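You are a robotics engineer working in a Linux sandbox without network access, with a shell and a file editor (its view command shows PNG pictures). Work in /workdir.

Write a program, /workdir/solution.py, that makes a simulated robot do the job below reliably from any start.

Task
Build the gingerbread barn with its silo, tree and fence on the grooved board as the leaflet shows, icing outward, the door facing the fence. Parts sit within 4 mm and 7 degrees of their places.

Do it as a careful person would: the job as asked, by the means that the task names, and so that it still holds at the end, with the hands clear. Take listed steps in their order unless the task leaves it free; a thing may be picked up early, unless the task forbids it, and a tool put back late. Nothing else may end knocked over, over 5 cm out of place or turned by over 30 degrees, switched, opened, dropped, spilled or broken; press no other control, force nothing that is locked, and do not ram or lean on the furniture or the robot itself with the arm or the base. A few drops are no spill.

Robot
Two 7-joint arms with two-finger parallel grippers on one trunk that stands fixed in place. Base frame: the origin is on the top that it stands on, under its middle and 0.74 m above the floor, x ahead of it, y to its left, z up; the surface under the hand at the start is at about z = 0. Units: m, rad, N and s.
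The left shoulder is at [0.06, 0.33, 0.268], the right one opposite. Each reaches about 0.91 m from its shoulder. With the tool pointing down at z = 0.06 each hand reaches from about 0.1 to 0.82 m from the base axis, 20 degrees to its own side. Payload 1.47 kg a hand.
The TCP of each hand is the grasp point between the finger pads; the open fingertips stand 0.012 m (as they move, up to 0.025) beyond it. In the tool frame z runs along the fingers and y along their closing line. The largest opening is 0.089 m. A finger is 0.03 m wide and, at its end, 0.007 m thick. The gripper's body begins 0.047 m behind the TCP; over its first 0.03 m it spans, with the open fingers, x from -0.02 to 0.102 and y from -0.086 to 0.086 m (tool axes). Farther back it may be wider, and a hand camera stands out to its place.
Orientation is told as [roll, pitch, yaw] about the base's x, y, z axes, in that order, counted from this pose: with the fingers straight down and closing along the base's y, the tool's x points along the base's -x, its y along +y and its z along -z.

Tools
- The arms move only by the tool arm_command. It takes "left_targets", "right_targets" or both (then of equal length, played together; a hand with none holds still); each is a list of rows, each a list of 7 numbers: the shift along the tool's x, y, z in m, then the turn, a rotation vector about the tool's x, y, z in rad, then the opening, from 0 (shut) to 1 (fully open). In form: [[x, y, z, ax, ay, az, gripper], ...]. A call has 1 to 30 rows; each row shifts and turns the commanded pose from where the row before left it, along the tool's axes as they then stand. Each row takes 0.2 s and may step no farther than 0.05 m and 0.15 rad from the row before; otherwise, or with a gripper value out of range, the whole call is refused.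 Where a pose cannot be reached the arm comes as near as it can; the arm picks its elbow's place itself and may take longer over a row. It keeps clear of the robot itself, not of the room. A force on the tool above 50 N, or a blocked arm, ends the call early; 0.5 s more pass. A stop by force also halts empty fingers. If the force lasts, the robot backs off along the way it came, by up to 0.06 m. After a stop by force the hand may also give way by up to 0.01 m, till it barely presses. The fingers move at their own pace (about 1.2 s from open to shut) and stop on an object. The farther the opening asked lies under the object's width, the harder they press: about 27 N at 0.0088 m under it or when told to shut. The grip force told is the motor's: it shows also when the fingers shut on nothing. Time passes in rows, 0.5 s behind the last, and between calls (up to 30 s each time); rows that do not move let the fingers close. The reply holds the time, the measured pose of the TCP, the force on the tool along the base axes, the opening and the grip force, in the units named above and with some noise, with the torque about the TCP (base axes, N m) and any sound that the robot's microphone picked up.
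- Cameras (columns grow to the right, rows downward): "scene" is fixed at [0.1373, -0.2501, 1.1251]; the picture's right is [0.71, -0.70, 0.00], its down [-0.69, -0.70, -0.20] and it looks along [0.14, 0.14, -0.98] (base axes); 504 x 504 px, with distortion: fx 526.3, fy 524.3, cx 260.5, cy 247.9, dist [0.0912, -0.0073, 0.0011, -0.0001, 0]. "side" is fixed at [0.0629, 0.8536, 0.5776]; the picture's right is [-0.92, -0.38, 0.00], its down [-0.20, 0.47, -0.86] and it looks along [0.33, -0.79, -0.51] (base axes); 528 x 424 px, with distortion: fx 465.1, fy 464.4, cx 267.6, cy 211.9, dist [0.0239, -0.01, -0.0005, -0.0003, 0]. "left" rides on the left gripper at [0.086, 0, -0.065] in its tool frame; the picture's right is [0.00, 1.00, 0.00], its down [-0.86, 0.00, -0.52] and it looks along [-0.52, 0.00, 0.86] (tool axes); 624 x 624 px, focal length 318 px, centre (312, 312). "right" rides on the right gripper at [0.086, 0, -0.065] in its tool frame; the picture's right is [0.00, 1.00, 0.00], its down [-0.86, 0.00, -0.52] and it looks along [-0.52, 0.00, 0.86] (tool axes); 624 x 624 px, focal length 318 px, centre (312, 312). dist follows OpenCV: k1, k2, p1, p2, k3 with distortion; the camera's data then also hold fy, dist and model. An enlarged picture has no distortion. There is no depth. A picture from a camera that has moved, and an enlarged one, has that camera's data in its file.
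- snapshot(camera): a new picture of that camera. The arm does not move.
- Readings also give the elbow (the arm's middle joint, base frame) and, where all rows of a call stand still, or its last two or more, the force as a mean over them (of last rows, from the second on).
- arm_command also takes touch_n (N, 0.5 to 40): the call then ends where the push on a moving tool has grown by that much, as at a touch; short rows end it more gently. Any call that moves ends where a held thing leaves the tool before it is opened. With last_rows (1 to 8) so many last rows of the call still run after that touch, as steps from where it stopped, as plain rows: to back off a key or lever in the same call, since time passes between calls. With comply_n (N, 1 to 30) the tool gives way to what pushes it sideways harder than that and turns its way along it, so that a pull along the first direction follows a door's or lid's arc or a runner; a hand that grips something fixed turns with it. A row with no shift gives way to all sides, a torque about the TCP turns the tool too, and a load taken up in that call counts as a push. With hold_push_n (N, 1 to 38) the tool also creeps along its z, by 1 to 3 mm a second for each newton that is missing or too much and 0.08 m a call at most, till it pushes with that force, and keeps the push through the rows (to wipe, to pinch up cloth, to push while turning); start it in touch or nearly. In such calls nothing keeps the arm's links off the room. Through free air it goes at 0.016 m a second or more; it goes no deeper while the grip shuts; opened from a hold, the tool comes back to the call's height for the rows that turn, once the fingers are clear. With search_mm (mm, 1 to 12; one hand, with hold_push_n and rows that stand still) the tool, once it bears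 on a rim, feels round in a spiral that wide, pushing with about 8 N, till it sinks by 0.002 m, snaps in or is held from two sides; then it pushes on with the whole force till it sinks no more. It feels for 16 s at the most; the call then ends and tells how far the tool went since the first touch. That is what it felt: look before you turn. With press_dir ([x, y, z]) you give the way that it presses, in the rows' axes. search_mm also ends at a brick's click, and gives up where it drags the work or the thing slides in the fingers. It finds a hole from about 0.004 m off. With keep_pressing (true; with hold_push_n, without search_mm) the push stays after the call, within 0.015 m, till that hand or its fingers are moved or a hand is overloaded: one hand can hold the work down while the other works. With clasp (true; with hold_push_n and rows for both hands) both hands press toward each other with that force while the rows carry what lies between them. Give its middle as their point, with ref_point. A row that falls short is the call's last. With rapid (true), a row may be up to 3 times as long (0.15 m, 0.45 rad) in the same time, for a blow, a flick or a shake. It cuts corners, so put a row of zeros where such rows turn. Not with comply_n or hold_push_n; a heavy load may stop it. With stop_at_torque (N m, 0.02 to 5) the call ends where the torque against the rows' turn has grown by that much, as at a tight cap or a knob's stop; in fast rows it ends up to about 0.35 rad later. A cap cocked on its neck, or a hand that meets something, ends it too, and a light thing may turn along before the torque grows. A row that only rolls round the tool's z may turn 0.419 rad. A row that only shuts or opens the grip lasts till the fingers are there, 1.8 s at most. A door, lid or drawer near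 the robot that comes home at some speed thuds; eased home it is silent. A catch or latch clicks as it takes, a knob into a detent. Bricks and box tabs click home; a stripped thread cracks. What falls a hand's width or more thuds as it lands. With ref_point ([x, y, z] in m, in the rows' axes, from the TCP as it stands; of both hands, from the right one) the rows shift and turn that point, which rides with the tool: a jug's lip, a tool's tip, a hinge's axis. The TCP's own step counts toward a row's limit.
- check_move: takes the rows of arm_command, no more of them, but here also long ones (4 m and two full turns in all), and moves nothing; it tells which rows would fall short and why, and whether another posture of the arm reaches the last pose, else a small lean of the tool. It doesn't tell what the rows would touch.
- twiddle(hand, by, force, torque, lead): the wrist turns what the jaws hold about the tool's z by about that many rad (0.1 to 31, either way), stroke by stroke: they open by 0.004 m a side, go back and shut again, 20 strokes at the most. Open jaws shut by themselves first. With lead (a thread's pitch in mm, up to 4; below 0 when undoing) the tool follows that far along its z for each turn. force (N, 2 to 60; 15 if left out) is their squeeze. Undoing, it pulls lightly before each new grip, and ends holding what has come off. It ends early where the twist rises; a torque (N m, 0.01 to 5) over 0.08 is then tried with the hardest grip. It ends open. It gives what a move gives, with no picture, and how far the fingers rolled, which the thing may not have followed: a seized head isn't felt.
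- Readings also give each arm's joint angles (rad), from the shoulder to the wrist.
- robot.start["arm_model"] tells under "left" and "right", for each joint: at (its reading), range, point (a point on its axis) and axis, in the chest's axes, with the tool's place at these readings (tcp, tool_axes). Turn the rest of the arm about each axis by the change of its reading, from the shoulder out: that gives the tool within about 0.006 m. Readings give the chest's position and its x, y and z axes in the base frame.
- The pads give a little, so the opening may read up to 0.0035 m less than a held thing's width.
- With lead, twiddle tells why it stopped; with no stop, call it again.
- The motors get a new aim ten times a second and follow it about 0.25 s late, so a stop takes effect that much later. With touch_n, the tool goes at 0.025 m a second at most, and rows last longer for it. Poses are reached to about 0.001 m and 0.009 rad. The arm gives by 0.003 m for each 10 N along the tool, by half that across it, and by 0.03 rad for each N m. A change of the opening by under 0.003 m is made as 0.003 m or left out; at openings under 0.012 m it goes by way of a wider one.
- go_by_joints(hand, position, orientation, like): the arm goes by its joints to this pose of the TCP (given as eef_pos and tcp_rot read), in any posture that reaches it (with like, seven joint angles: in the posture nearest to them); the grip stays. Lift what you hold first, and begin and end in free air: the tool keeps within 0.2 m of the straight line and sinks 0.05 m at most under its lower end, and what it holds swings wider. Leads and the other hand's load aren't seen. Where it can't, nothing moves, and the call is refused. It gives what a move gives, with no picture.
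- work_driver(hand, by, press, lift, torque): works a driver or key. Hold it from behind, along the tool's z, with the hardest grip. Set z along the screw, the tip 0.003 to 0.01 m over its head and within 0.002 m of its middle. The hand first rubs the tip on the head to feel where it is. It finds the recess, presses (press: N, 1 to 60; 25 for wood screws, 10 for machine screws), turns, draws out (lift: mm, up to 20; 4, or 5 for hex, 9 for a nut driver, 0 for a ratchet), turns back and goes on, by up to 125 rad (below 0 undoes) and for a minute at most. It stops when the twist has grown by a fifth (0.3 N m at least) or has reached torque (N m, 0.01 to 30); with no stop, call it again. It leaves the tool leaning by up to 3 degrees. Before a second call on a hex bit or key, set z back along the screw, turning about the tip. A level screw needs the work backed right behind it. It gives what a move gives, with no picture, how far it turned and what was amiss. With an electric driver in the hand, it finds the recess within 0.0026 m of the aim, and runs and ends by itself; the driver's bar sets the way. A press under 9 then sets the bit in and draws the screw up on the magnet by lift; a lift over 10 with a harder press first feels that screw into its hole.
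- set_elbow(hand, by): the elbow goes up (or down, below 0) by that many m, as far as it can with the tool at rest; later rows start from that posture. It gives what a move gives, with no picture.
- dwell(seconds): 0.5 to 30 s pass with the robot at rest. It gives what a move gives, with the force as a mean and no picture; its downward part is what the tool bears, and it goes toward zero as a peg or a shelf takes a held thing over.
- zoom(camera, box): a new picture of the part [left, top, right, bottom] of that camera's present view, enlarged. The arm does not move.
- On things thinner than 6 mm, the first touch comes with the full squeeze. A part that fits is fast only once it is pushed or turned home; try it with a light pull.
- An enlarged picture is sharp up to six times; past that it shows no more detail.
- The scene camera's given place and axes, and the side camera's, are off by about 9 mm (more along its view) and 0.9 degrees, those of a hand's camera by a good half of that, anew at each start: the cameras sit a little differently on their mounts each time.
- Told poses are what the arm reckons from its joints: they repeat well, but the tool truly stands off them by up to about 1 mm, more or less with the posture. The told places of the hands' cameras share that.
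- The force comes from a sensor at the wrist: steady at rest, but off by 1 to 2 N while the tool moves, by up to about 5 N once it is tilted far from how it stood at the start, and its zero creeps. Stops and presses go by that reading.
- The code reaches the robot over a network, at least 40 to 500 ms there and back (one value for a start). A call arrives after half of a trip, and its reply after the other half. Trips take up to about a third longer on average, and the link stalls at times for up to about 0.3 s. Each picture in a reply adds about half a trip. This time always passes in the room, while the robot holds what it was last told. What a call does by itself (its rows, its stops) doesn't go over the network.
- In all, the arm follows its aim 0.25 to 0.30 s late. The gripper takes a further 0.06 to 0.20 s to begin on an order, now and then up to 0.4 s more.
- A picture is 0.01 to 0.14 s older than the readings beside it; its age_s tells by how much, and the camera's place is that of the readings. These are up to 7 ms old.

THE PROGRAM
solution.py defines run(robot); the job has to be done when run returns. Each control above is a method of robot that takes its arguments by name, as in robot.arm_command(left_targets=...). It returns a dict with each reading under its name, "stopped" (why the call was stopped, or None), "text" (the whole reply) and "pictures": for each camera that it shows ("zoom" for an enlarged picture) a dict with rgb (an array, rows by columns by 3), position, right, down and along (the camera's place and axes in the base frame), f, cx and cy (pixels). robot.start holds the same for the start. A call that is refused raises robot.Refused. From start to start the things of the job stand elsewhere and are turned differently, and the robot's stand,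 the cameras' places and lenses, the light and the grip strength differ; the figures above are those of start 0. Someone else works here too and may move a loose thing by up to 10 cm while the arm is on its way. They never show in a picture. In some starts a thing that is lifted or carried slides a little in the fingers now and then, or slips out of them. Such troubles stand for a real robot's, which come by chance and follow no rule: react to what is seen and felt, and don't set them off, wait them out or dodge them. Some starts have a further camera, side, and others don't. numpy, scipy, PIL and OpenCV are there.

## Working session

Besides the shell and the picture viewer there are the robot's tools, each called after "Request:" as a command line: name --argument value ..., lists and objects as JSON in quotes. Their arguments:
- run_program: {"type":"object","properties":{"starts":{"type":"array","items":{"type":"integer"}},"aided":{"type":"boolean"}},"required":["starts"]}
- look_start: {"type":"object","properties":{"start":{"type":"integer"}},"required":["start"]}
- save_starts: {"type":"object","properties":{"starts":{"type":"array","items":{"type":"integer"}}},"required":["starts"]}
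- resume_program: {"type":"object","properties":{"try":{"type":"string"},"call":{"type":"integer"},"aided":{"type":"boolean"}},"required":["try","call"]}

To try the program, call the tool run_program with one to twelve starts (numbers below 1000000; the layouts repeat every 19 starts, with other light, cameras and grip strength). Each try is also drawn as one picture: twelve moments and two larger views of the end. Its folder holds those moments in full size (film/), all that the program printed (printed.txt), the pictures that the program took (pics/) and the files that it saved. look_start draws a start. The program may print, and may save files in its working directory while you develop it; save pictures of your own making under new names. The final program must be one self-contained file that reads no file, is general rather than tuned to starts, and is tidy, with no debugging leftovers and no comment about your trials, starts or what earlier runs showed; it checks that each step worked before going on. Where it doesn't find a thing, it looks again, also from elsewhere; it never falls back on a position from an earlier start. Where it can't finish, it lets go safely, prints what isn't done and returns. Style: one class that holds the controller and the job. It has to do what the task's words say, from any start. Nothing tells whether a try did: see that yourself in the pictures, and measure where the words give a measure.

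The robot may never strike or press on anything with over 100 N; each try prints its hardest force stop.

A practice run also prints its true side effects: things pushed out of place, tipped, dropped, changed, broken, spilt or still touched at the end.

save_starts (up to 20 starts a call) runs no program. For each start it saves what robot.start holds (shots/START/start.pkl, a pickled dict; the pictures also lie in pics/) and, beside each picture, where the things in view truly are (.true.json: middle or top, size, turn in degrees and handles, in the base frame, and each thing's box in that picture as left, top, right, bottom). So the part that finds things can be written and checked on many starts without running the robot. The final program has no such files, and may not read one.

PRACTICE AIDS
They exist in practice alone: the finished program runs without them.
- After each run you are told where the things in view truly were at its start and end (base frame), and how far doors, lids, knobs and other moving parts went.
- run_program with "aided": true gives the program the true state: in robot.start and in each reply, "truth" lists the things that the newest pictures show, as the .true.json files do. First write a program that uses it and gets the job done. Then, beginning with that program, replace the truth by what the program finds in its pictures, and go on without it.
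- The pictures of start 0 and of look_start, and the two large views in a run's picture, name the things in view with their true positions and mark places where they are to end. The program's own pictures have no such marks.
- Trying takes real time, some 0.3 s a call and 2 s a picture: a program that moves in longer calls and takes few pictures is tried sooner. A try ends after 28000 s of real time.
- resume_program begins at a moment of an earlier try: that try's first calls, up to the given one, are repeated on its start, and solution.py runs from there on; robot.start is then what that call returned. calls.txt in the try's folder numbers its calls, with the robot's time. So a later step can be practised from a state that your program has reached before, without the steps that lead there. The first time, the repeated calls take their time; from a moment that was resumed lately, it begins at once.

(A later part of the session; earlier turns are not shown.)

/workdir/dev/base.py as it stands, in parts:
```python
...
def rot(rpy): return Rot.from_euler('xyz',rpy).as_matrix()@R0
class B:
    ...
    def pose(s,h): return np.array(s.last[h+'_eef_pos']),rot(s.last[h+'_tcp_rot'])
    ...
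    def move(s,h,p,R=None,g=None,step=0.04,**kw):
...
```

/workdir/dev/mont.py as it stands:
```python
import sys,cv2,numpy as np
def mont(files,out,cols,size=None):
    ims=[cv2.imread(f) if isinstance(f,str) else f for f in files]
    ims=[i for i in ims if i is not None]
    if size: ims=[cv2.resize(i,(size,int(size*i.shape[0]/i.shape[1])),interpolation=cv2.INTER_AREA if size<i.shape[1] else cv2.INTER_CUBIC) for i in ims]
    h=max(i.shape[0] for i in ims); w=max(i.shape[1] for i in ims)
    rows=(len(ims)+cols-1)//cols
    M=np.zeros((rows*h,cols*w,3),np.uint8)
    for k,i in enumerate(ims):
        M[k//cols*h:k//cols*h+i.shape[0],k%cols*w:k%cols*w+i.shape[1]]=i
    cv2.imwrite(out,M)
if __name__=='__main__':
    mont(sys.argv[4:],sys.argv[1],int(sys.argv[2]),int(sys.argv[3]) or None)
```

Request:
run_program --starts '[0]'

```text
start 0: the program ran to its end; ended at 92 s after 85 calls; force stops 0; side effects: none; picture: runs/004_start0/film.png
truly, at the start (base frame, m): grooved cake board middle [0.315, 0.054, 0.01], turned -83.0 degrees; door gable middle [0.377, 0.279, 0.055], turned -94.0 degrees; window gable middle [0.317, -0.193, 0.055], turned -96.0 degrees; gingerbread wall middle [0.325, 0.282, 0.034], turned -94.0 degrees; gingerbread roof middle [0.103, 0.193, 0.012], turned -34.0 degrees; gingerbread wall middle [0.265, -0.187, 0.034], turned -96.0 degrees; gingerbread roof middle [0.378, -0.464, 0.012], turned -71.0 degrees; peppermint stick middle [0.353, 0.419, 0.02], turned 170.0 degrees; gingerbread silo middle [0.439, -0.202, 0.043], turned -44.0 degrees; candy dome middle [0.434, -0.113, 0.015], turned -171.0 degrees; gingerbread tree middle [0.214, -0.181, 0.044], turned -96.0 degrees; gingerbread fence middle [0.274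, 0.286, 0.025], turned -94.0 degrees; gingerbread leaflet middle [0.614, 0.113, 0.133], turned -96.0 degrees; biscuit rest middle [0.265, -0.187, 0.009], turned -96.0 degrees; biscuit rest middle [0.325, 0.282, 0.009], turned -94.0 degrees; mixing bowl middle [0.585, -0.45, 0.058], turned -90.0 degrees
truly, at the end (base frame, m): grooved cake board middle [0.315, 0.054, 0.01], turned -83.0 degrees; door gable middle [0.377, 0.279, 0.055], turned -94.0 degrees; window gable middle [0.317, -0.193, 0.055], turned -96.0 degrees; gingerbread wall middle [0.325, 0.282, 0.034], turned -94.0 degrees; gingerbread roof middle [0.103, 0.193, 0.012], turned -34.0 degrees; gingerbread wall middle [0.265, -0.187, 0.034], turned -96.0 degrees; gingerbread roof middle [0.378, -0.464, 0.012], turned -71.0 degrees; peppermint stick middle [0.353, 0.419, 0.02], turned 170.0 degrees; gingerbread silo middle [0.439, -0.202, 0.043], turned -44.0 degrees; candy dome middle [0.434, -0.113, 0.015], turned -171.0 degrees; gingerbread tree middle [0.214, -0.181, 0.044], turned -96.0 degrees; gingerbread fence middle [0.274, 0.286, 0.025], turned -94.0 degrees; biscuit rest middle [0.265, -0.187, 0.009], turned -96.0 degrees; gingerbread leaflet middle [0.614, 0.113, 0.133], turned -96.0 degrees; biscuit rest middle [0.325, 0.282, 0.009], turned -94.0 degrees; candy rest middle [0.353, 0.419, 0.01], turned -100.0 degrees
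g [ 0.06  0.08 -0.01] t 6.1 pics []
left to [0.3459 0.1076 0.2609] err mm [-0.64 -0.1  -0.15] deg [-0.07  0.17  0.08] t 9.6 pics []
left to [0.3459 0.0004 0.2609] err mm [-0.14 -0.    0.45] deg [-0.12  0.26  0.18] t 16.0 pics []
left to [0.2447 0.1757 0.2442] err mm [ 0.25 -0.28  0.1 ] deg [-0.34 -0.37  0.38] t 18.9 pics []
left to [0.1745 0.054  0.2442] err mm [-0.09 -1.4   0.6 ] deg [-0.1  -0.08 -0.06] t 22.4 pics []
left to [0.2706 0.2864 0.2852] err mm [-0.45  0.06 -0.03] deg [-0.19  0.21 -0.34] t 25.5 pics []
left to [0.2186 0.2894 0.2702] err mm [17.95 -1.54  5.17] deg [ 0.1  -0.05 -0.08] t 28.9 pics []
left to [0.188  0.292  0.2637] err mm [48.63 -4.12 11.75] deg [-0.24 -4.86 -0.08] t 30.8 pics []
left to [0.3867 0.2777 0.2909] err mm [43.66 -3.78 29.35] deg [-0.23 -4.9  -0.03] t 34.5 pics []
left to [0.3367 0.4496 0.2675] err mm [ 65.18 -72.84  37.01] deg [13.62  8.34 34.8 ] t 39.5 pics []
left to [0.4158 0.4146 0.2409] err mm [ 64.42 -15.41  22.53] deg [13.41  8.51 35.22] t 44.7 pics []
left to [0.3742 0.5392 0.2089] err mm [ 19.2  -76.63  58.78] deg [20.69 15.15 53.08] t 48.8 pics []
left to [0.285  0.431  0.2341] err mm [ 145.58 -104.39   17.62] deg [20.94 14.96 53.37] t 53.1 pics []
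left to [0.25 0.45 0.35] err mm [ 189.7 -164.3   17.5] deg [20.61 15.25 53.41] t 55.8 pics []
right to [ 0.2109 -0.1818  0.2852] err mm [ 0.12 -0.05 -0.33] deg [-0.08  0.2   0.05] t 57.9 pics []
right to [ 0.1454 -0.1738  0.2581] err mm [-0.15  0.48  0.02] deg [-0.02 -0.17  0.1 ] t 60.0 pics []
right to [ 0.2474 -0.3541  0.2675] err mm [-78.63 139.63  -7.29] deg [ -8.05   9.84 -68.69] t 62.5 pics []
right to [ 0.3266 -0.1935  0.2909] err mm [ 22.85 -38.03 -44.35] deg [ -7.94   9.88 -68.85] t 67.0 pics []
right to [ 0.3502 -0.3078  0.2206] err mm [-111.74   12.68  -21.66] deg [ -8.     9.65 -68.81] t 70.7 pics []
right to [ 0.5019 -0.202   0.2639] err mm [-105.44 -197.1   -52.37] deg [ -8.05   9.86 -68.75] t 74.4 pics []
right to [ 0.2952 -0.2518  0.2048] err mm [-28.97  27.53 -28.65] deg [ -8.15   9.36 -69.11] t 78.1 pics []
right to [ 0.4969 -0.113   0.2359] err mm [ -26.24 -250.4   -68.77] deg [ -8.02   9.9  -68.75] t 81.9 pics []
right to [ 0.4375 -0.4435  0.2329] err mm [-2.9101e+02  1.8410e+01 -1.7000e-01] deg [ -8.16   9.54 -69.  ] t 85.6 pics []
right to [ 0.3282 -0.3193  0.1768] err mm [-164.38  -66.1    36.35] deg [35.22 32.27 -9.77] t 88.3 pics []
right to [ 0.2633 -0.4222  0.2009] err mm [-110.58   22.04   11.98] deg [ 15.18  38.38 -50.06] t 90.4 pics []
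```

```bash
cd /workdir/runs/004_start0; python3 -c "
import cv2
import sys; sys.path.insert(0,'/workdir/dev')
from mont import mont
ims=[cv2.imread(f'leaf{i}.png')[::-1,::-1] for i in [0,1,2,3,4,5,6,7,8]]
mont(ims,'/tmp/m1.png',3,520)
ims=[cv2.imread(f'{f}.png')[::-1,::-1] for f in ['board0','board3','dgable','wall','wgable','tree']]
mont(ims,'/tmp/m2.png',3)
"
```

```text
(no output)
```

View /tmp/m1.png

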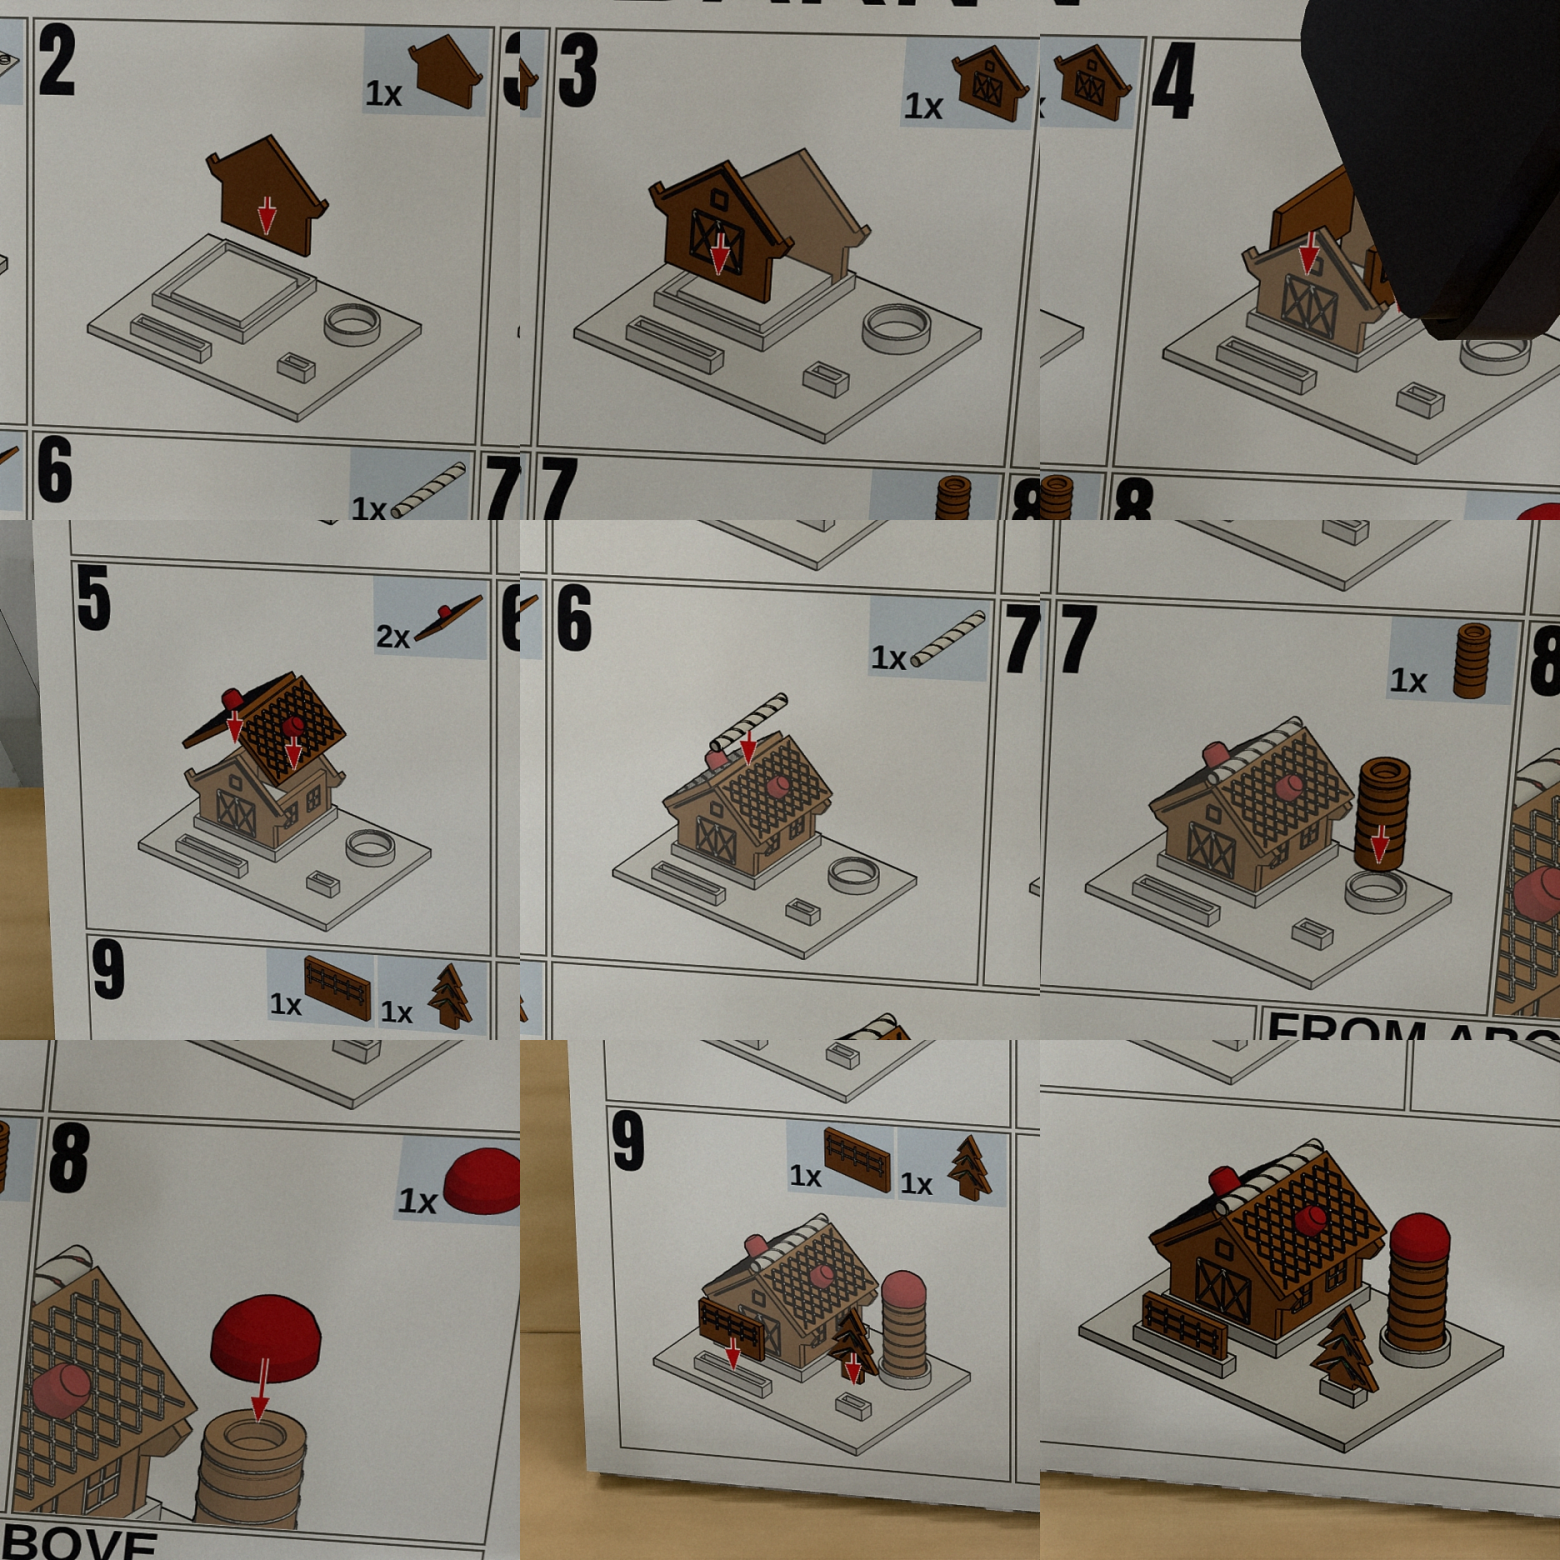

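View /tmp/m2.png

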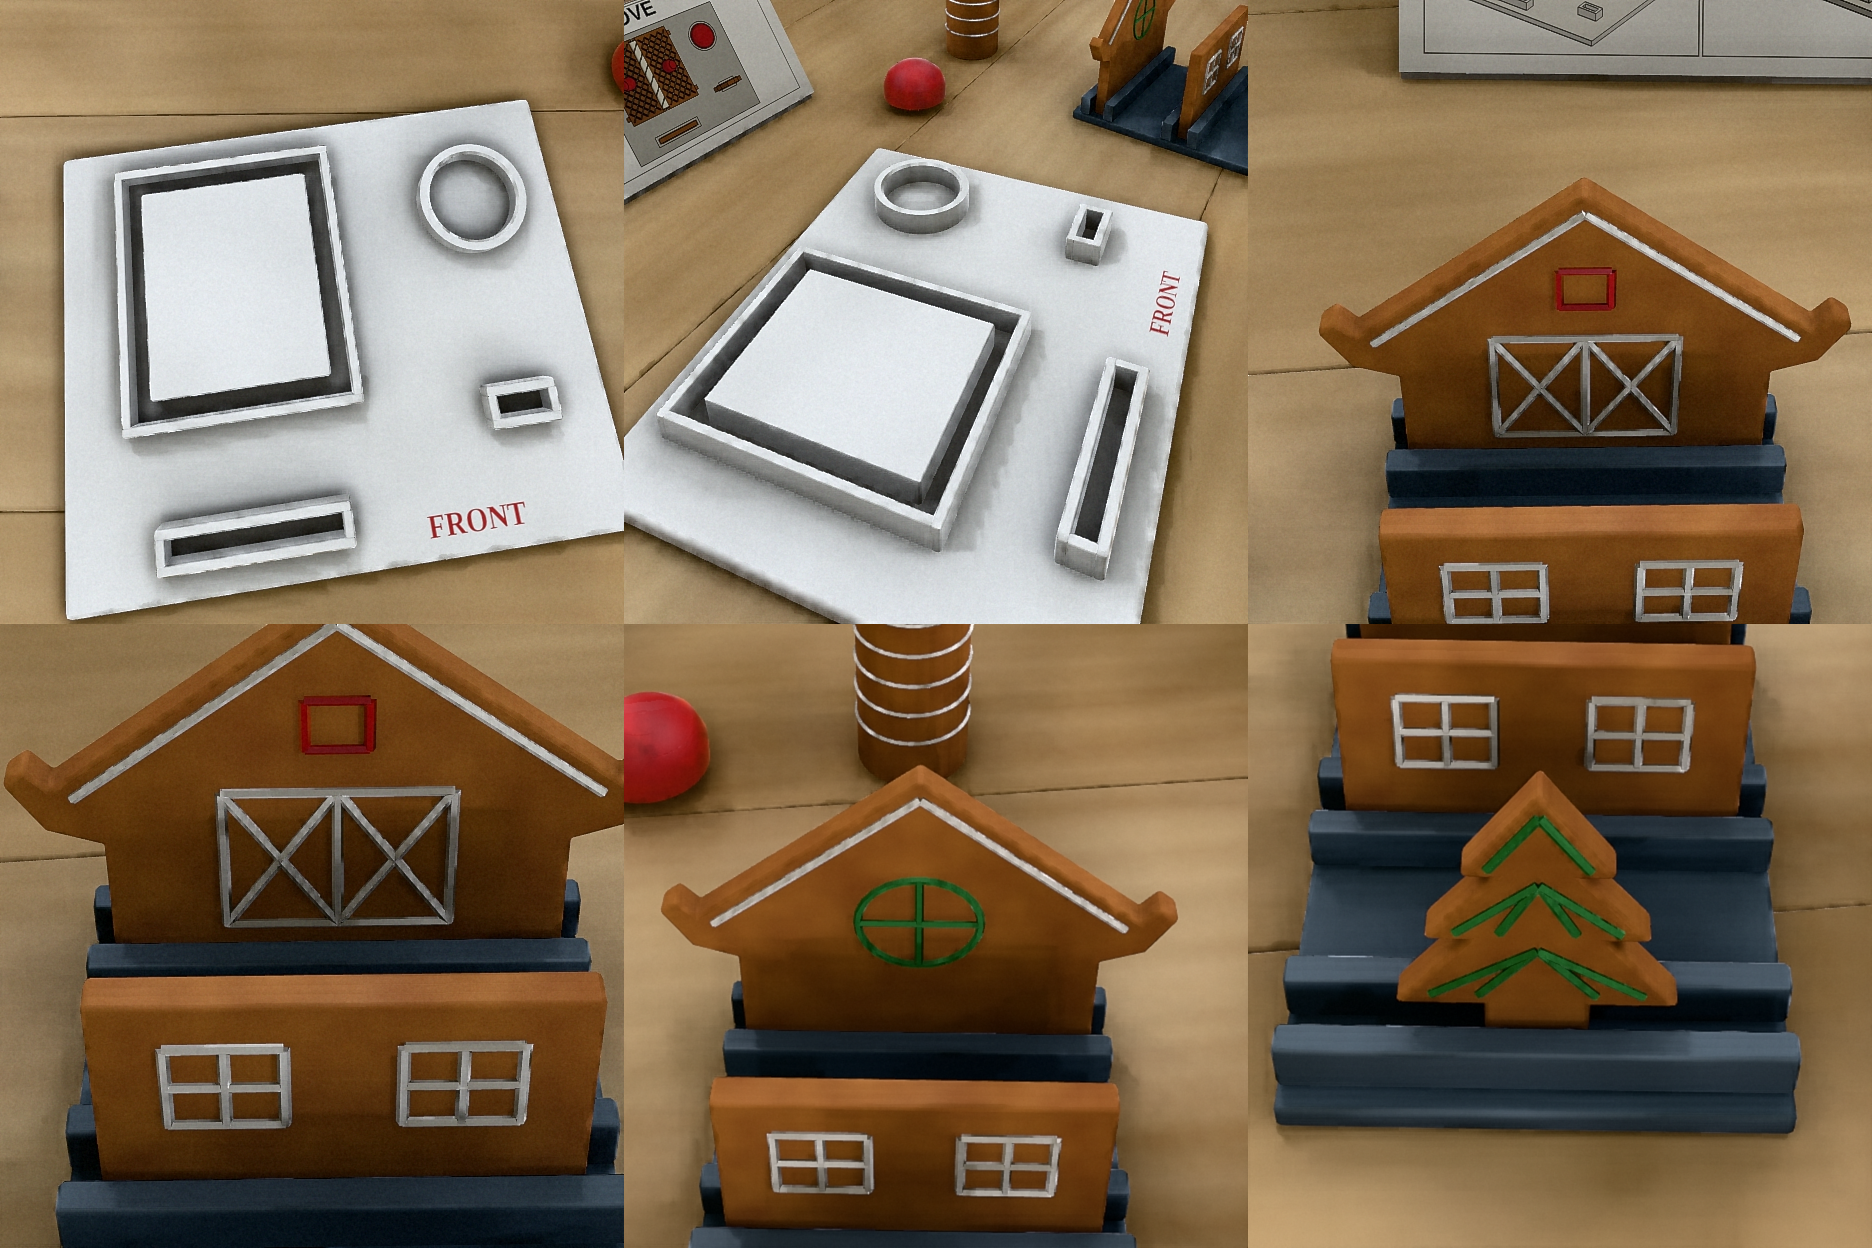

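```bash
cd /workdir; cat > dev/kin.py <<'E'
import numpy as np, pickle
from scipy.spatial.transform import Rotation as Rot
def rodr(a,t):
    K=np.array([[0,-a[2],a[1]],[a[2],0,-a[0]],[-a[1],a[0],0]]); return np.eye(3)+np.sin(t)*K+(1-np.cos(t))*K@K
def fk(m,q,chest):
    R=np.eye(3);t=np.zeros(3);pts=[];axs=[]
    for i in range(7):
        a=np.array(m['axis'][i]);a/=np.linalg.norm(a);p=np.array(m['point'][i])
        pts.append(R@p+t+chest);axs.append(R@a)
        Q=rodr(a,q[i]-m['at'][i]); t=t+R@(p-Q@p); R=R@Q
    return R@np.array(m['tcp'])+t+chest,R@np.array(m['tool_axes']).T,np.array(pts),np.array(axs)
if __name__=='__main__':
    np.set_printoptions(precision=4,suppress=True)
    for s in (0,2,11):
        d=pickle.load(open(f'/workdir/shots/{s}/start.pkl','rb'))
        for h in('left','right'):
            p,R,pts,ax=fk(d['arm_model'][h],np.zeros(7),np.array(d['chest position']))
            print(s,h,d[h+'_joint angles'],p,R.ravel()); 
            if s==0: print(np.c_[pts,ax])
E
python3 dev/kin.py
cat dev/base.py > solution.py; cat >> solution.py <<'E'
def run(robot):
    b=B(robot)
    def st(h): print('   q',b.last[h+'_joint angles'],b.last[h+'_elbow'],[l for l in b.last['text'].split('\n') if ':' not in l or 'allow' in l])
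    def chk(h,rows):
        r=robot.check_move(**{h+'_targets':rows}); print('CHECK',rows,'\n  ',r['text'],{k:v for k,v in r.items() if k!='text'})
    def mv(h,p,rpy):
        b.move(h,p,rot(rpy)); st(h)
        if np.linalg.norm(b.pose(h)[0]-p)>0.004: b.cmd[h]=b.pose(h)
    mv('right',[0.25,-0.45,0.35],[0,0,0])
    chk('left',[[0.1,0,0,0,0,0,1],[0.1,0,0,0,0,0,1]])
    chk('left',[[0.1,0.2,0,0,0,0,1],[0.1,0,0,0,0,0,1],[0.05,0,0,0,0,0,1],[0.05,0,0,0,0,0,1],[0,0,0.2,0,0,0,1]])
    chk('left',[[0,0,0,0,0,1,1],[0,0,0,0,0,1,1],[0,0,0,0,0,1,1]])
    chk('left',[[0,0,0,0,0,-3,1],[0,0,0,0,0,-3,1],[0,0,0,0,0,-1,1]])
    chk('left',[[0.15,-0.5,0,0,0,0,1]])
    mv('left',[0.35,0.1,0.28],[0,0,0])
    for y in (-0.5,-1,-1.3,-0.5,0,1.5,3.1,4.6,5.5,6.,4.6,3.1):
        mv('left',[0.35,0.1,0.28],[0,0,y])
    for p in ([0.3,0.33,0.25],[0.24,0.33,0.25],[0.2,0.33,0.25],[0.17,0.33,0.25],[0.3,0.33,0.25],[0.3,0.55,0.25],[0.3,-0.1,0.25],[0.15,-0.05,0.25],[0.1,0.1,0.25],[0.35,0.1,0.28]):
        mv('left',p,[0,0,3.1])
    r=robot.go_by_joints(hand='left',position=[0.35,0.3,0.3],orientation=[0,0,0.5]); print(r['text']); b.last=r; b.cmd['left']=b.pose('left')
    r=robot.set_elbow(hand='left',by=0.05); print(r['text'])
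E
```

```text
0 left [0.471, -0.058, 0.059, 2.066, 0.003, 1.131, -2.613] [-0.0408  0.33    1.1504] [-1.     -0.0001  0.0002  0.0001 -1.      0.0001  0.0002  0.0001  1.    ]
[[ 0.06    0.3299  0.2681  0.      0.     -1.    ]
 [ 0.06    0.3299  0.2681  0.      1.      0.    ]
 [ 0.06    0.33    0.5612 -0.0001 -0.     -1.    ]
 [ 0.1126  0.3299  0.5611  0.0001  1.     -0.0001]
 [ 0.0351  0.3299  0.9036 -0.0001 -0.0001 -1.    ]
 [ 0.0351  0.3299  0.9036  0.0001  1.     -0.0001]
 [-0.0409  0.3299  1.0006 -0.0002 -0.0001 -1.    ]]
0 right [1.269, -0.777, -0.759, 2.293, -0.506, 1.478, -2.417] [-0.0409 -0.33    1.1503] [-1.      0.0001  0.     -0.0001 -1.     -0.      0.     -0.      1.    ]
[[ 0.06   -0.3301  0.2681  0.      0.      1.    ]
 [ 0.06   -0.3301  0.2681 -0.0001  1.      0.    ]
 [ 0.06   -0.3301  0.5612 -0.0001  0.      1.    ]
 [ 0.1125 -0.3301  0.5611 -0.0001  1.     -0.    ]
 [ 0.035  -0.3301  0.9035  0.      0.0001  1.    ]
 [ 0.035  -0.3301  0.9035 -0.0001  1.     -0.0001]
 [-0.041  -0.33    1.0005  0.     -0.      1.    ]]
2 left [0.817, 0.11, 0.068, 1.733, -0.01, 1.3, -2.25] [-0.0412  0.3301  1.1503] [-1.     -0.0001  0.0001  0.0001 -1.     -0.      0.0001 -0.      1.    ]
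2 right [-1.532, -0.264, -0.014, 2.138, -0.005, 1.267, 1.597] [-0.0411 -0.3298  1.1502] [-1.      0.0001  0.     -0.0001 -1.      0.0001  0.      0.0001  1.    ]
11 left [-1.333, -0.267, -0.031, 2.042, -0.009, 1.367, 1.778] [-0.041   0.33    1.1504] [-1.      0.0004  0.     -0.0004 -1.      0.      0.      0.      1.    ]
11 right [0.63, -0.154, 0.075, 2.032, 0.01, 1.264, -2.442] [-0.0411 -0.3301  1.1504] [-1.      0.0001  0.0001 -0.0001 -1.     -0.0001  0.0001 -0.0001  1.    ]
```

Request:
run_program --starts '[0]'

```text
start 0: the program ran to its end; ended at 52 s after 31 calls; force stops 0; side effects: none; picture: runs/005_start0/film.png
truly, at the start (base frame, m): grooved cake board middle [0.315, 0.054, 0.01], turned -83.0 degrees; door gable middle [0.377, 0.279, 0.055], turned -94.0 degrees; window gable middle [0.317, -0.193, 0.055], turned -96.0 degrees; gingerbread wall middle [0.325, 0.282, 0.034], turned -94.0 degrees; gingerbread roof middle [0.103, 0.193, 0.012], turned -34.0 degrees; gingerbread wall middle [0.265, -0.187, 0.034], turned -96.0 degrees; gingerbread roof middle [0.378, -0.464, 0.012], turned -71.0 degrees; peppermint stick middle [0.353, 0.419, 0.02], turned 170.0 degrees; gingerbread silo middle [0.439, -0.202, 0.043], turned -44.0 degrees; candy dome middle [0.434, -0.113, 0.015], turned -171.0 degrees; gingerbread tree middle [0.214, -0.181, 0.044], turned -96.0 degrees; gingerbread fence middle [0.274, 0.286, 0.025], turned -94.0 degrees; gingerbread leaflet middle [0.614, 0.113, 0.133], turned -96.0 degrees; biscuit rest middle [0.265, -0.187, 0.009], turned -96.0 degrees; biscuit rest middle [0.325, 0.282, 0.009], turned -94.0 degrees; mixing bowl middle [0.585, -0.45, 0.058], turned -90.0 degrees
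truly, at the end (base frame, m): grooved cake board middle [0.315, 0.054, 0.01], turned -83.0 degrees; door gable middle [0.377, 0.279, 0.055], turned -94.0 degrees; window gable middle [0.317, -0.193, 0.055], turned -96.0 degrees; gingerbread wall middle [0.325, 0.282, 0.034], turned -94.0 degrees; gingerbread roof middle [0.103, 0.193, 0.012], turned -34.0 degrees; gingerbread wall middle [0.265, -0.187, 0.034], turned -96.0 degrees; gingerbread roof middle [0.378, -0.464, 0.012], turned -71.0 degrees; peppermint stick middle [0.353, 0.419, 0.02], turned 170.0 degrees; gingerbread silo middle [0.439, -0.202, 0.043], turned -44.0 degrees; candy dome middle [0.434, -0.113, 0.015], turned -171.0 degrees; gingerbread tree middle [0.214, -0.181, 0.044], turned -96.0 degrees; gingerbread fence middle [0.274, 0.286, 0.025], turned -94.0 degrees; biscuit rest middle [0.325, 0.282, 0.009], turned -94.0 degrees; candy rest middle [0.353, 0.419, 0.01], turned -100.0 degrees; gingerbread leaflet middle [0.614, 0.113, 0.133], turned -96.0 degrees; biscuit rest middle [0.265, -0.187, 0.009], turned -96.0 degrees
, 0.329, 0.5389] ["left joints allow a turn about the tool's z of: [3.491, -5.061]"]
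left to [ 0.3  -0.1   0.25] err mm [ 0.2  0.4 -0.2] deg [0.18 0.11 0.06] t 41.2 pics []
   q [0.166, 0.105, 0.93, 1.901, -0.091, 1.183, 1.089] [0.1139, 0.278, 0.556] ["left joints allow a turn about the tool's z of: [4.712, -1.92]"]
left to [ 0.15 -0.05  0.25] err mm [0.  0.7 0.1] deg [-0.01 -0.23  0.17] t 42.6 pics []
   q [0.34, -0.463, 0.866, 2.253, 0.367, 1.222, 0.983] [-0.0479, 0.326, 0.5448] ["left joints allow a turn about the tool's z of: [4.363, -2.618]"]
left to [0.1  0.1  0.25] err mm [ 0.  -0.1 -0.4] deg [-0.18 -0.11 -0.06] t 44.0 pics []
   q [0.641, -1.058, 0.524, 2.646, 0.454, 1.496, 0.841] [-0.1429, 0.4479, 0.4511] ["left joints allow a turn about the tool's z of: [5.585, -3.142]"]
left to [0.35 0.1  0.28] err mm [-0.3  0.2  0.3] deg [ 0.11 -0.    0.06] t 46.7 pics []
   q [0.291, -0.387, 0.325, 2.251, 0.124, 1.264, 0.517] [-0.007, 0.3331, 0.5582] ["left joints allow a turn about the tool's z of: [3.84, -3.142]"]
t: 51.3
left_eef_pos: [0.3496, 0.3003, 0.3001]
left_tcp_rot: [-0.002, 0.003, 0.501]
left_contact_force: [0.0, -0.1, 0.0]
left_moment: [0.03, 0.01, 0.0]
left_opening: 0.0889
left_grasp_force: 0.1
left_joint angles: [0.803, -0.766, -0.497, 2.388, -0.335, 1.463, -2.173]
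left_elbow: [-0.0402, 0.4701, 0.5109]
right_eef_pos: [0.2501, -0.4497, 0.3496]
right_tcp_rot: [0.0, 0.0, 0.0]
right_contact_force: [0.6, -0.3, 0.1]
right_moment: [0.02, 0.08, -0.01]
right_opening: 0.0889
right_grasp_force: 0.0
right_joint angles: [0.885, -1.309, -0.553, 2.295, -0.602, 2.03, -2.712]
right_elbow: [-0.0911, -0.557, 0.387]
chest position: [-0.0, -0.0001, 0.2681]
chest axes: [[1.0, 0.0, 0.0], [0.0, 1.0, 0.0], [0.0, 0.0, 1.0]]
t: 52.4
left_eef_pos: [0.3499, 0.2999, 0.3]
left_tcp_rot: [-0.002, 0.002, 0.501]
left_contact_force: [0.2, 0.1, 0.0]
left_moment: [0.0, 0.03, 0.01]
left_opening: 0.0889
left_grasp_force: 0.1
left_joint angles: [0.51, -0.686, -0.3, 2.398, -0.187, 1.41, -2.335]
left_elbow: [-0.06, 0.4149, 0.5269]
left hand out of reach, approached as far as the arm can: row 1
right_eef_pos: [0.2502, -0.4497, 0.3496]
right_tcp_rot: [0.0, 0.0, 0.0]
right_contact_force: [0.6, -0.2, 0.1]
right_moment: [0.01, 0.08, 0.0]
right_opening: 0.0889
right_grasp_force: 0.1
right_joint angles: [0.885, -1.309, -0.553, 2.295, -0.602, 2.03, -2.712]
right_elbow: [-0.0911, -0.557, 0.387]
chest position: [-0.0, -0.0001, 0.2681]
chest axes: [[1.0, 0.0, 0.0], [0.0, 1.0, 0.0], [0.0, 0.0, 1.0]]
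```

```bash
cd /workdir; cat runs/005_start0/printed.txt | cut -c1-900
```

```text
right to [ 0.25 -0.45  0.35] err mm [-0.6  0.2 -0.4] deg [ 0.17 -0.29  0.  ] t 2.0 pics []
   q [0.883, -1.314, -0.552, 2.297, -0.602, 2.03, -2.712] [-0.092, -0.558, 0.3859] ["right joints allow a turn about the tool's z of: [6.283, -1.222]"]
CHECK [[0.1, 0, 0, 0, 0, 0, 1], [0.1, 0, 0, 0, 0, 0, 1]] 
   every row is in reach {'stopped': None, 'every row is in reach': '', 'pictures': {}}
CHECK [[0.1, 0.2, 0, 0, 0, 0, 1], [0.1, 0, 0, 0, 0, 0, 1], [0.05, 0, 0, 0, 0, 0, 1], [0.05, 0, 0, 0, 0, 0, 1], [0, 0, 0.2, 0, 0, 0, 1]] 
   left hand would fall short: row 3, 4, 5 (row 3: the arm would meet the robot's body; short by 0.005 m and 0.0 rad; no clear posture reaches the last pose from here) {'stopped': None, 'left hand would fall short': "row 3, 4, 5 (row 3: the arm would meet the robot's body; short by 0.005 m and 0.0 rad; no clear posture reaches the last pose from here)", 'pictures': {}}
CHECK [[0, 0, 0, 0, 0, 1, 1], [0, 0, 0, 0, 0, 1, 1], [0, 0, 0, 0, 0, 1, 1]] 
   left hand would fall short: row 2, 3 (row 2: joint 7 at its end (1 is at the shoulder); short by 0.001 m and 0.611 rad; another posture of the arm reaches the last pose) {'stopped': None, 'left hand would fall short': 'row 2, 3 (row 2: joint 7 at its end (1 is at the shoulder); short by 0.001 m and 0.611 rad; another posture of the arm reaches the last pose)', 'pictures': {}}
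CHECK [[0, 0, 0, 0, 0, -3, 1], [0, 0, 0, 0, 0, -3, 1], [0, 0, 0, 0, 0, -1, 1]] 
   left hand would fall short: row 3 (row 3: joint 7 at its end (1 is at the shoulder); short by 0.001 m and 0.367 rad; another posture of the arm reaches the last pose) {'stopped': None, 'left hand would fall short': 'row 3 (row 3: joint 7 at its end (1 is at the shoulder); short by 0.001 m and 0.367 rad; another posture of the arm reaches the last pose)', 'pictures': {}}
CHECK [[0.15, -0.5, 0, 0, 0, 0, 1]] 
   left hand would fall short: row 1 (row 1: the arm is stretched; short by 0.103 m and 0.0 rad; no clear posture reaches the last pose from here) {'stopped': None, 'left hand would fall short': 'row 1 (row 1: the arm is stretched; short by 0.103 m and 0.0 rad; no clear posture reaches the last pose from here)', 'pictures': {}}
left to [0.35 0.1  0.28] err mm [0.  0.  0.2] deg [ 0.   -0.11  0.  ] t 3.7 pics []
   q [0.529, -0.368, 0.122, 2.255, 0.045, 1.251, -2.513] [0.0079, 0.3531, 0.56] ["left joints allow a turn about the tool's z of: [0.524, -6.283]"]
left to [0.35 0.1  0.28] err mm [-0.3 -0.2  0.2] deg [-0.16 -0.05 -0.34] t 5.0 pics []
   q [0.611, -0.367, 0.051, 2.255, 0.021, 1.251, -2.995] [0.013, 0.36, 0.5598] ["left joints allow a turn about the tool's z of: [0.175, -6.283]"]
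left to [0.35 0.1  0.28] err mm [-0.4  0.2  0.1] deg [-0.   -0.21 -0.11] t 6.4 pics []
   q [1.733, -0.609, -0.843, 2.232, -0.454, 1.365, -3.056] [0.1213, 0.4609, 0.5279] ["left joints allow a turn about the tool's z of: [0.698, -6.283]"]
left to [0.35 0.1  0.28] err mm [ 0.3  0.8 -0.6] deg [-0.2   0.06  0.06] t 7.6 pics []
   q [2.133, -0.984, -0.993, 2.19, -0.773, 1.616, -3.06] [0.219, 0.4989, 0.454] ["left joints allow a turn about the tool's z of: [0.349, -6.283]"]
left to [0.35 0.1  0.28] err mm [0.4 0.1 0. ] deg [ 0.3  -0.16  0.17] t 9.6 pics []
   q [2.042, -0.866, -0.981, 2.199, -0.689, 1.536, -2.335] [0.192, 0.492, 0.4799] ["left joints allow a turn about the tool's z of: [1.222, -5.934]"]
left to [0.35 0.1  0.28] err mm [ 0.4  0.2 -0.3] deg [0.17 0.11 0.17] t 11.0 pics []
   q [1.943, -0.763, -0.953, 2.21, -0.602, 1.464, -1.915] [0.1651, 0.4822, 0.501] ["left joints allow a turn about the tool's z of: [1.745, -5.585]"]
left to [0.35 0.1  0.28] err mm [ 0.1 -0.5 -0.1] deg [ 0.29 -0.02  0.06] t 14.0 pics []
   q [1.613, -0.534, -0.766, 2.234, -0.375, 1.333, -0.627] [0.1009, 0.4451, 0.5401] ["left joints allow a turn about the tool's z of: [3.142, -4.014]"]
left to [0.35 0.1  0.28] err mm [ 0.  -0.5  0. ] deg [0.12 0.11 0.17] t 17.2 pics []
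   q [1.269, -0.421, -0.506, 2.246, -0.208, 1.278, 0.824] [0.061, 0.4119, 0.5542] ["left joints allow a turn about the tool's z of: [4.712, -2.443]"]
left to [0.35 0.1  0.28] err mm [ 0.1 -0.4 -0.3] deg [-0.23  0.03  0.01] t 20.1 pics []
   q [1.009, -0.382, -0.291, 2.253, -0.11, 1.257, 2.231] [0.0389, 0.3911, 0.5589] ["left joints allow a turn about the tool's z of: [6.283, -0.873]"]
left to [0.35 0.1  0.28] err mm [-0.2  0.  -0.4] deg [-0.08 -0.08  0.3 ] t 22.1 pics []
   q [0.78, -0.368, -0.094, 2.257, -0.035, 1.251, 3.067] [0.0231, 0.3729, 0.56] ["left joints allow a turn about the tool's z of: [6.283, 0.0]"]
left to [0.35 0.1  0.28] err mm [ 0.2  0.3 -0.3] deg [-0.08  0.14 -0.05] t 23.5 pics []
   q [-0.482, -0.667, 0.895, 2.224, 0.515, 1.4, 3.056] [-0.0589, 0.2221, 0.5192] ["left joints allow a turn about the tool's z of: [6.283, -0.349]"]
left to [0.35 0.1  0.28] err mm [0.1 0.  0.1] deg [-0.1   0.13  0.01] t 26.3 pics []
   q [-0.192, -0.504, 0.71, 2.239, 0.333, 1.314, 1.824] [-0.0378, 0.2761, 0.5439] ["left joints allow a turn about the tool's z of: [5.236, -1.745]"]
left to [0.35 0.1  0.28] err mm [-0.2 -0.1 -0.1] deg [ 0.17 -0.01  0.  ] t 29.3 pics []
   q [0.119, -0.414, 0.471, 2.248, 0.19, 1.274, 0.456] [-0.017, 0.3149, 0.5549] ["left joints allow a turn about the tool's z of: [3.665, -3.142]"]
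left to [0.3  0.33 0.25] err mm [-0.4  0.2 -0.4] deg [0.   0.   0.11] t 31.2 pics []
   q [-0.007, -0.859, 0.005, 2.66, 0.003, 1.34, -0.044] [-0.1281, 0.3281, 0.4989] ["left joints allow a turn about the tool's z of: [4.538, -4.538]"]
left to [0.24 0.33 0.25] err mm [-0.1  0.6  0.1] deg [ 0.16 -0.24  0.06] t 32.2 pics []
   q [-0.007, -1.134, 0.003, 2.765, 0.002, 1.508, -0.045] [-0.1831, 0.3279, 0.4391] ["left joints allow a turn about the tool's z of: [4.712, -2.618]"]
left to [0.2  0.33 0.25] err mm [ 0.   0.2 -0.1] deg [ 0.11 -0.23  0.06] t 33.0 pics []
   q [-0.017, -1.326, 0.01, 2.812, 0.009, 1.653, -0.054] [-0.211, 0.3251, 0.39] ["left joints allow a turn about the tool's z of: [1.222, -1.396]"]
left to [0.17 0.33 0.25] err mm [-0.4  0.3 -0.2] deg [ 0.16 -0.24  0.06] t 33.8 pics []
   q [-0.017, -1.47, 0.009, 2.833, 0.007, 1.775, -0.054] [-0.2259, 0.3251, 0.3499] ["left joints allow a turn about the tool's z of: [0.698, -0.698]"]
left to [0.3  0.33 0.25] err mm [ 0.   0.6 -0.3] deg [0.13 0.28 0.11] t 35.2 pics []
   q [-0.019, -0.853, 0.014, 2.655, 0.009, 1.344, -0.052] [-0.126, 0.3259, 0.5001] ["left joints allow a turn about the tool's z of: [4.538, -4.538]"]
left to [0.3  0.55 0.25] err mm [-0.7  0.6 -0.2] deg [0.   0.   0.11] t 37.1 pics []
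   q [-0.199, -0.578, -0.457, 2.447, -0.258, 1.234, -0.541] [-0.0631, 0.329, 0.5389] ["left joints allow a turn about the tool's z of: [3.491, -5.061]"]
left to [ 0.3  -0.1   0.25] err mm [ 0.2  0.4 -0.2] deg [0.18 0.11 0.06] t 41.2 pics []
   q [0.166, 0.105, 0.93, 1.901, -0.091, 1.183, 1.089] [0.1139, 0.278, 0.556] ["left joints allow a turn about the tool's z of: [4.712, -1.92]"]
left to [ 0.15 -0.05  0.25] err mm [0.  0.7 0.1] deg [-0.01 -0.23  0.17] t 42.6 pics []
   q [0.34, -0.463, 0.866, 2.253, 0.367, 1.222, 0.983] [-0.0479, 0.326, 0.5448] ["left joints allow a turn about the tool's z of: [4.363, -2.618]"]
left to [0.1  0.1  0.25] err mm [ 0.  -0.1 -0.4] deg [-0.18 -0.11 -0.06] t 44.0 pics []
   q [0.641, -1.058, 0.524, 2.646, 0.454, 1.496, 0.841] [-0.1429, 0.4479, 0.4511] ["left joints allow a turn about the tool's z of: [5.585, -3.142]"]
left to [0.35 0.1  0.28] err mm [-0.3  0.2  0.3] deg [ 0.11 -0.    0.06] t 46.7 pics []
   q [0.291, -0.387, 0.325, 2.251, 0.124, 1.264, 0.517] [-0.007, 0.3331, 0.5582] ["left joints allow a turn about the tool's z of: [3.84, -3.142]"]
t: 51.3
left_eef_pos: [0.3496, 0.3003, 0.3001]
left_tcp_rot: [-0.002, 0.003, 0.501]
left_contact_force: [0.0, -0.1, 0.0]
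left_moment: [0.03, 0.01, 0.0]
left_opening: 0.0889
left_grasp_force: 0.1
left_joint angles: [0.803, -0.766, -0.497, 2.388, -0.335, 1.463, -2.173]
left_elbow: [-0.0402, 0.4701, 0.5109]
right_eef_pos: [0.2501, -0.4497, 0.3496]
right_tcp_rot: [0.0, 0.0, 0.0]
right_contact_force: [0.6, -0.3, 0.1]
right_moment: [0.02, 0.08, -0.01]
right_opening: 0.0889
right_grasp_force: 0.0
right_joint angles: [0.885, -1.309, -0.553, 2.295, -0.602, 2.03, -2.712]
right_elbow: [-0.0911, -0.557, 0.387]
chest position: [-0.0, -0.0001, 0.2681]
chest axes: [[1.0, 0.0, 0.0], [0.0, 1.0, 0.0], [0.0, 0.0, 1.0]]
t: 52.4
left_eef_pos: [0.3499, 0.2999, 0.3]
left_tcp_rot: [-0.002, 0.002, 0.501]
left_contact_force: [0.2, 0.1, 0.0]
left_moment: [0.0, 0.03, 0.01]
left_opening: 0.0889
left_grasp_force: 0.1
left_joint angles: [0.51, -0.686, -0.3, 2.398, -0.187, 1.41, -2.335]
left_elbow: [-0.06, 0.4149, 0.5269]
left hand out of reach, approached as far as the arm can: row 1
right_eef_pos: [0.2502, -0.4497, 0.3496]
right_tcp_rot: [0.0, 0.0, 0.0]
right_contact_force: [0.6, -0.2, 0.1]
right_moment: [0.01, 0.08, 0.0]
right_opening: 0.0889
right_grasp_force: 0.1
right_joint angles: [0.885, -1.309, -0.553, 2.295, -0.602, 2.03, -2.712]
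right_elbow: [-0.0911, -0.557, 0.387]
chest position: [-0.0, -0.0001, 0.2681]
chest axes: [[1.0, 0.0, 0.0], [0.0, 1.0, 0.0], [0.0, 0.0, 1.0]]
```

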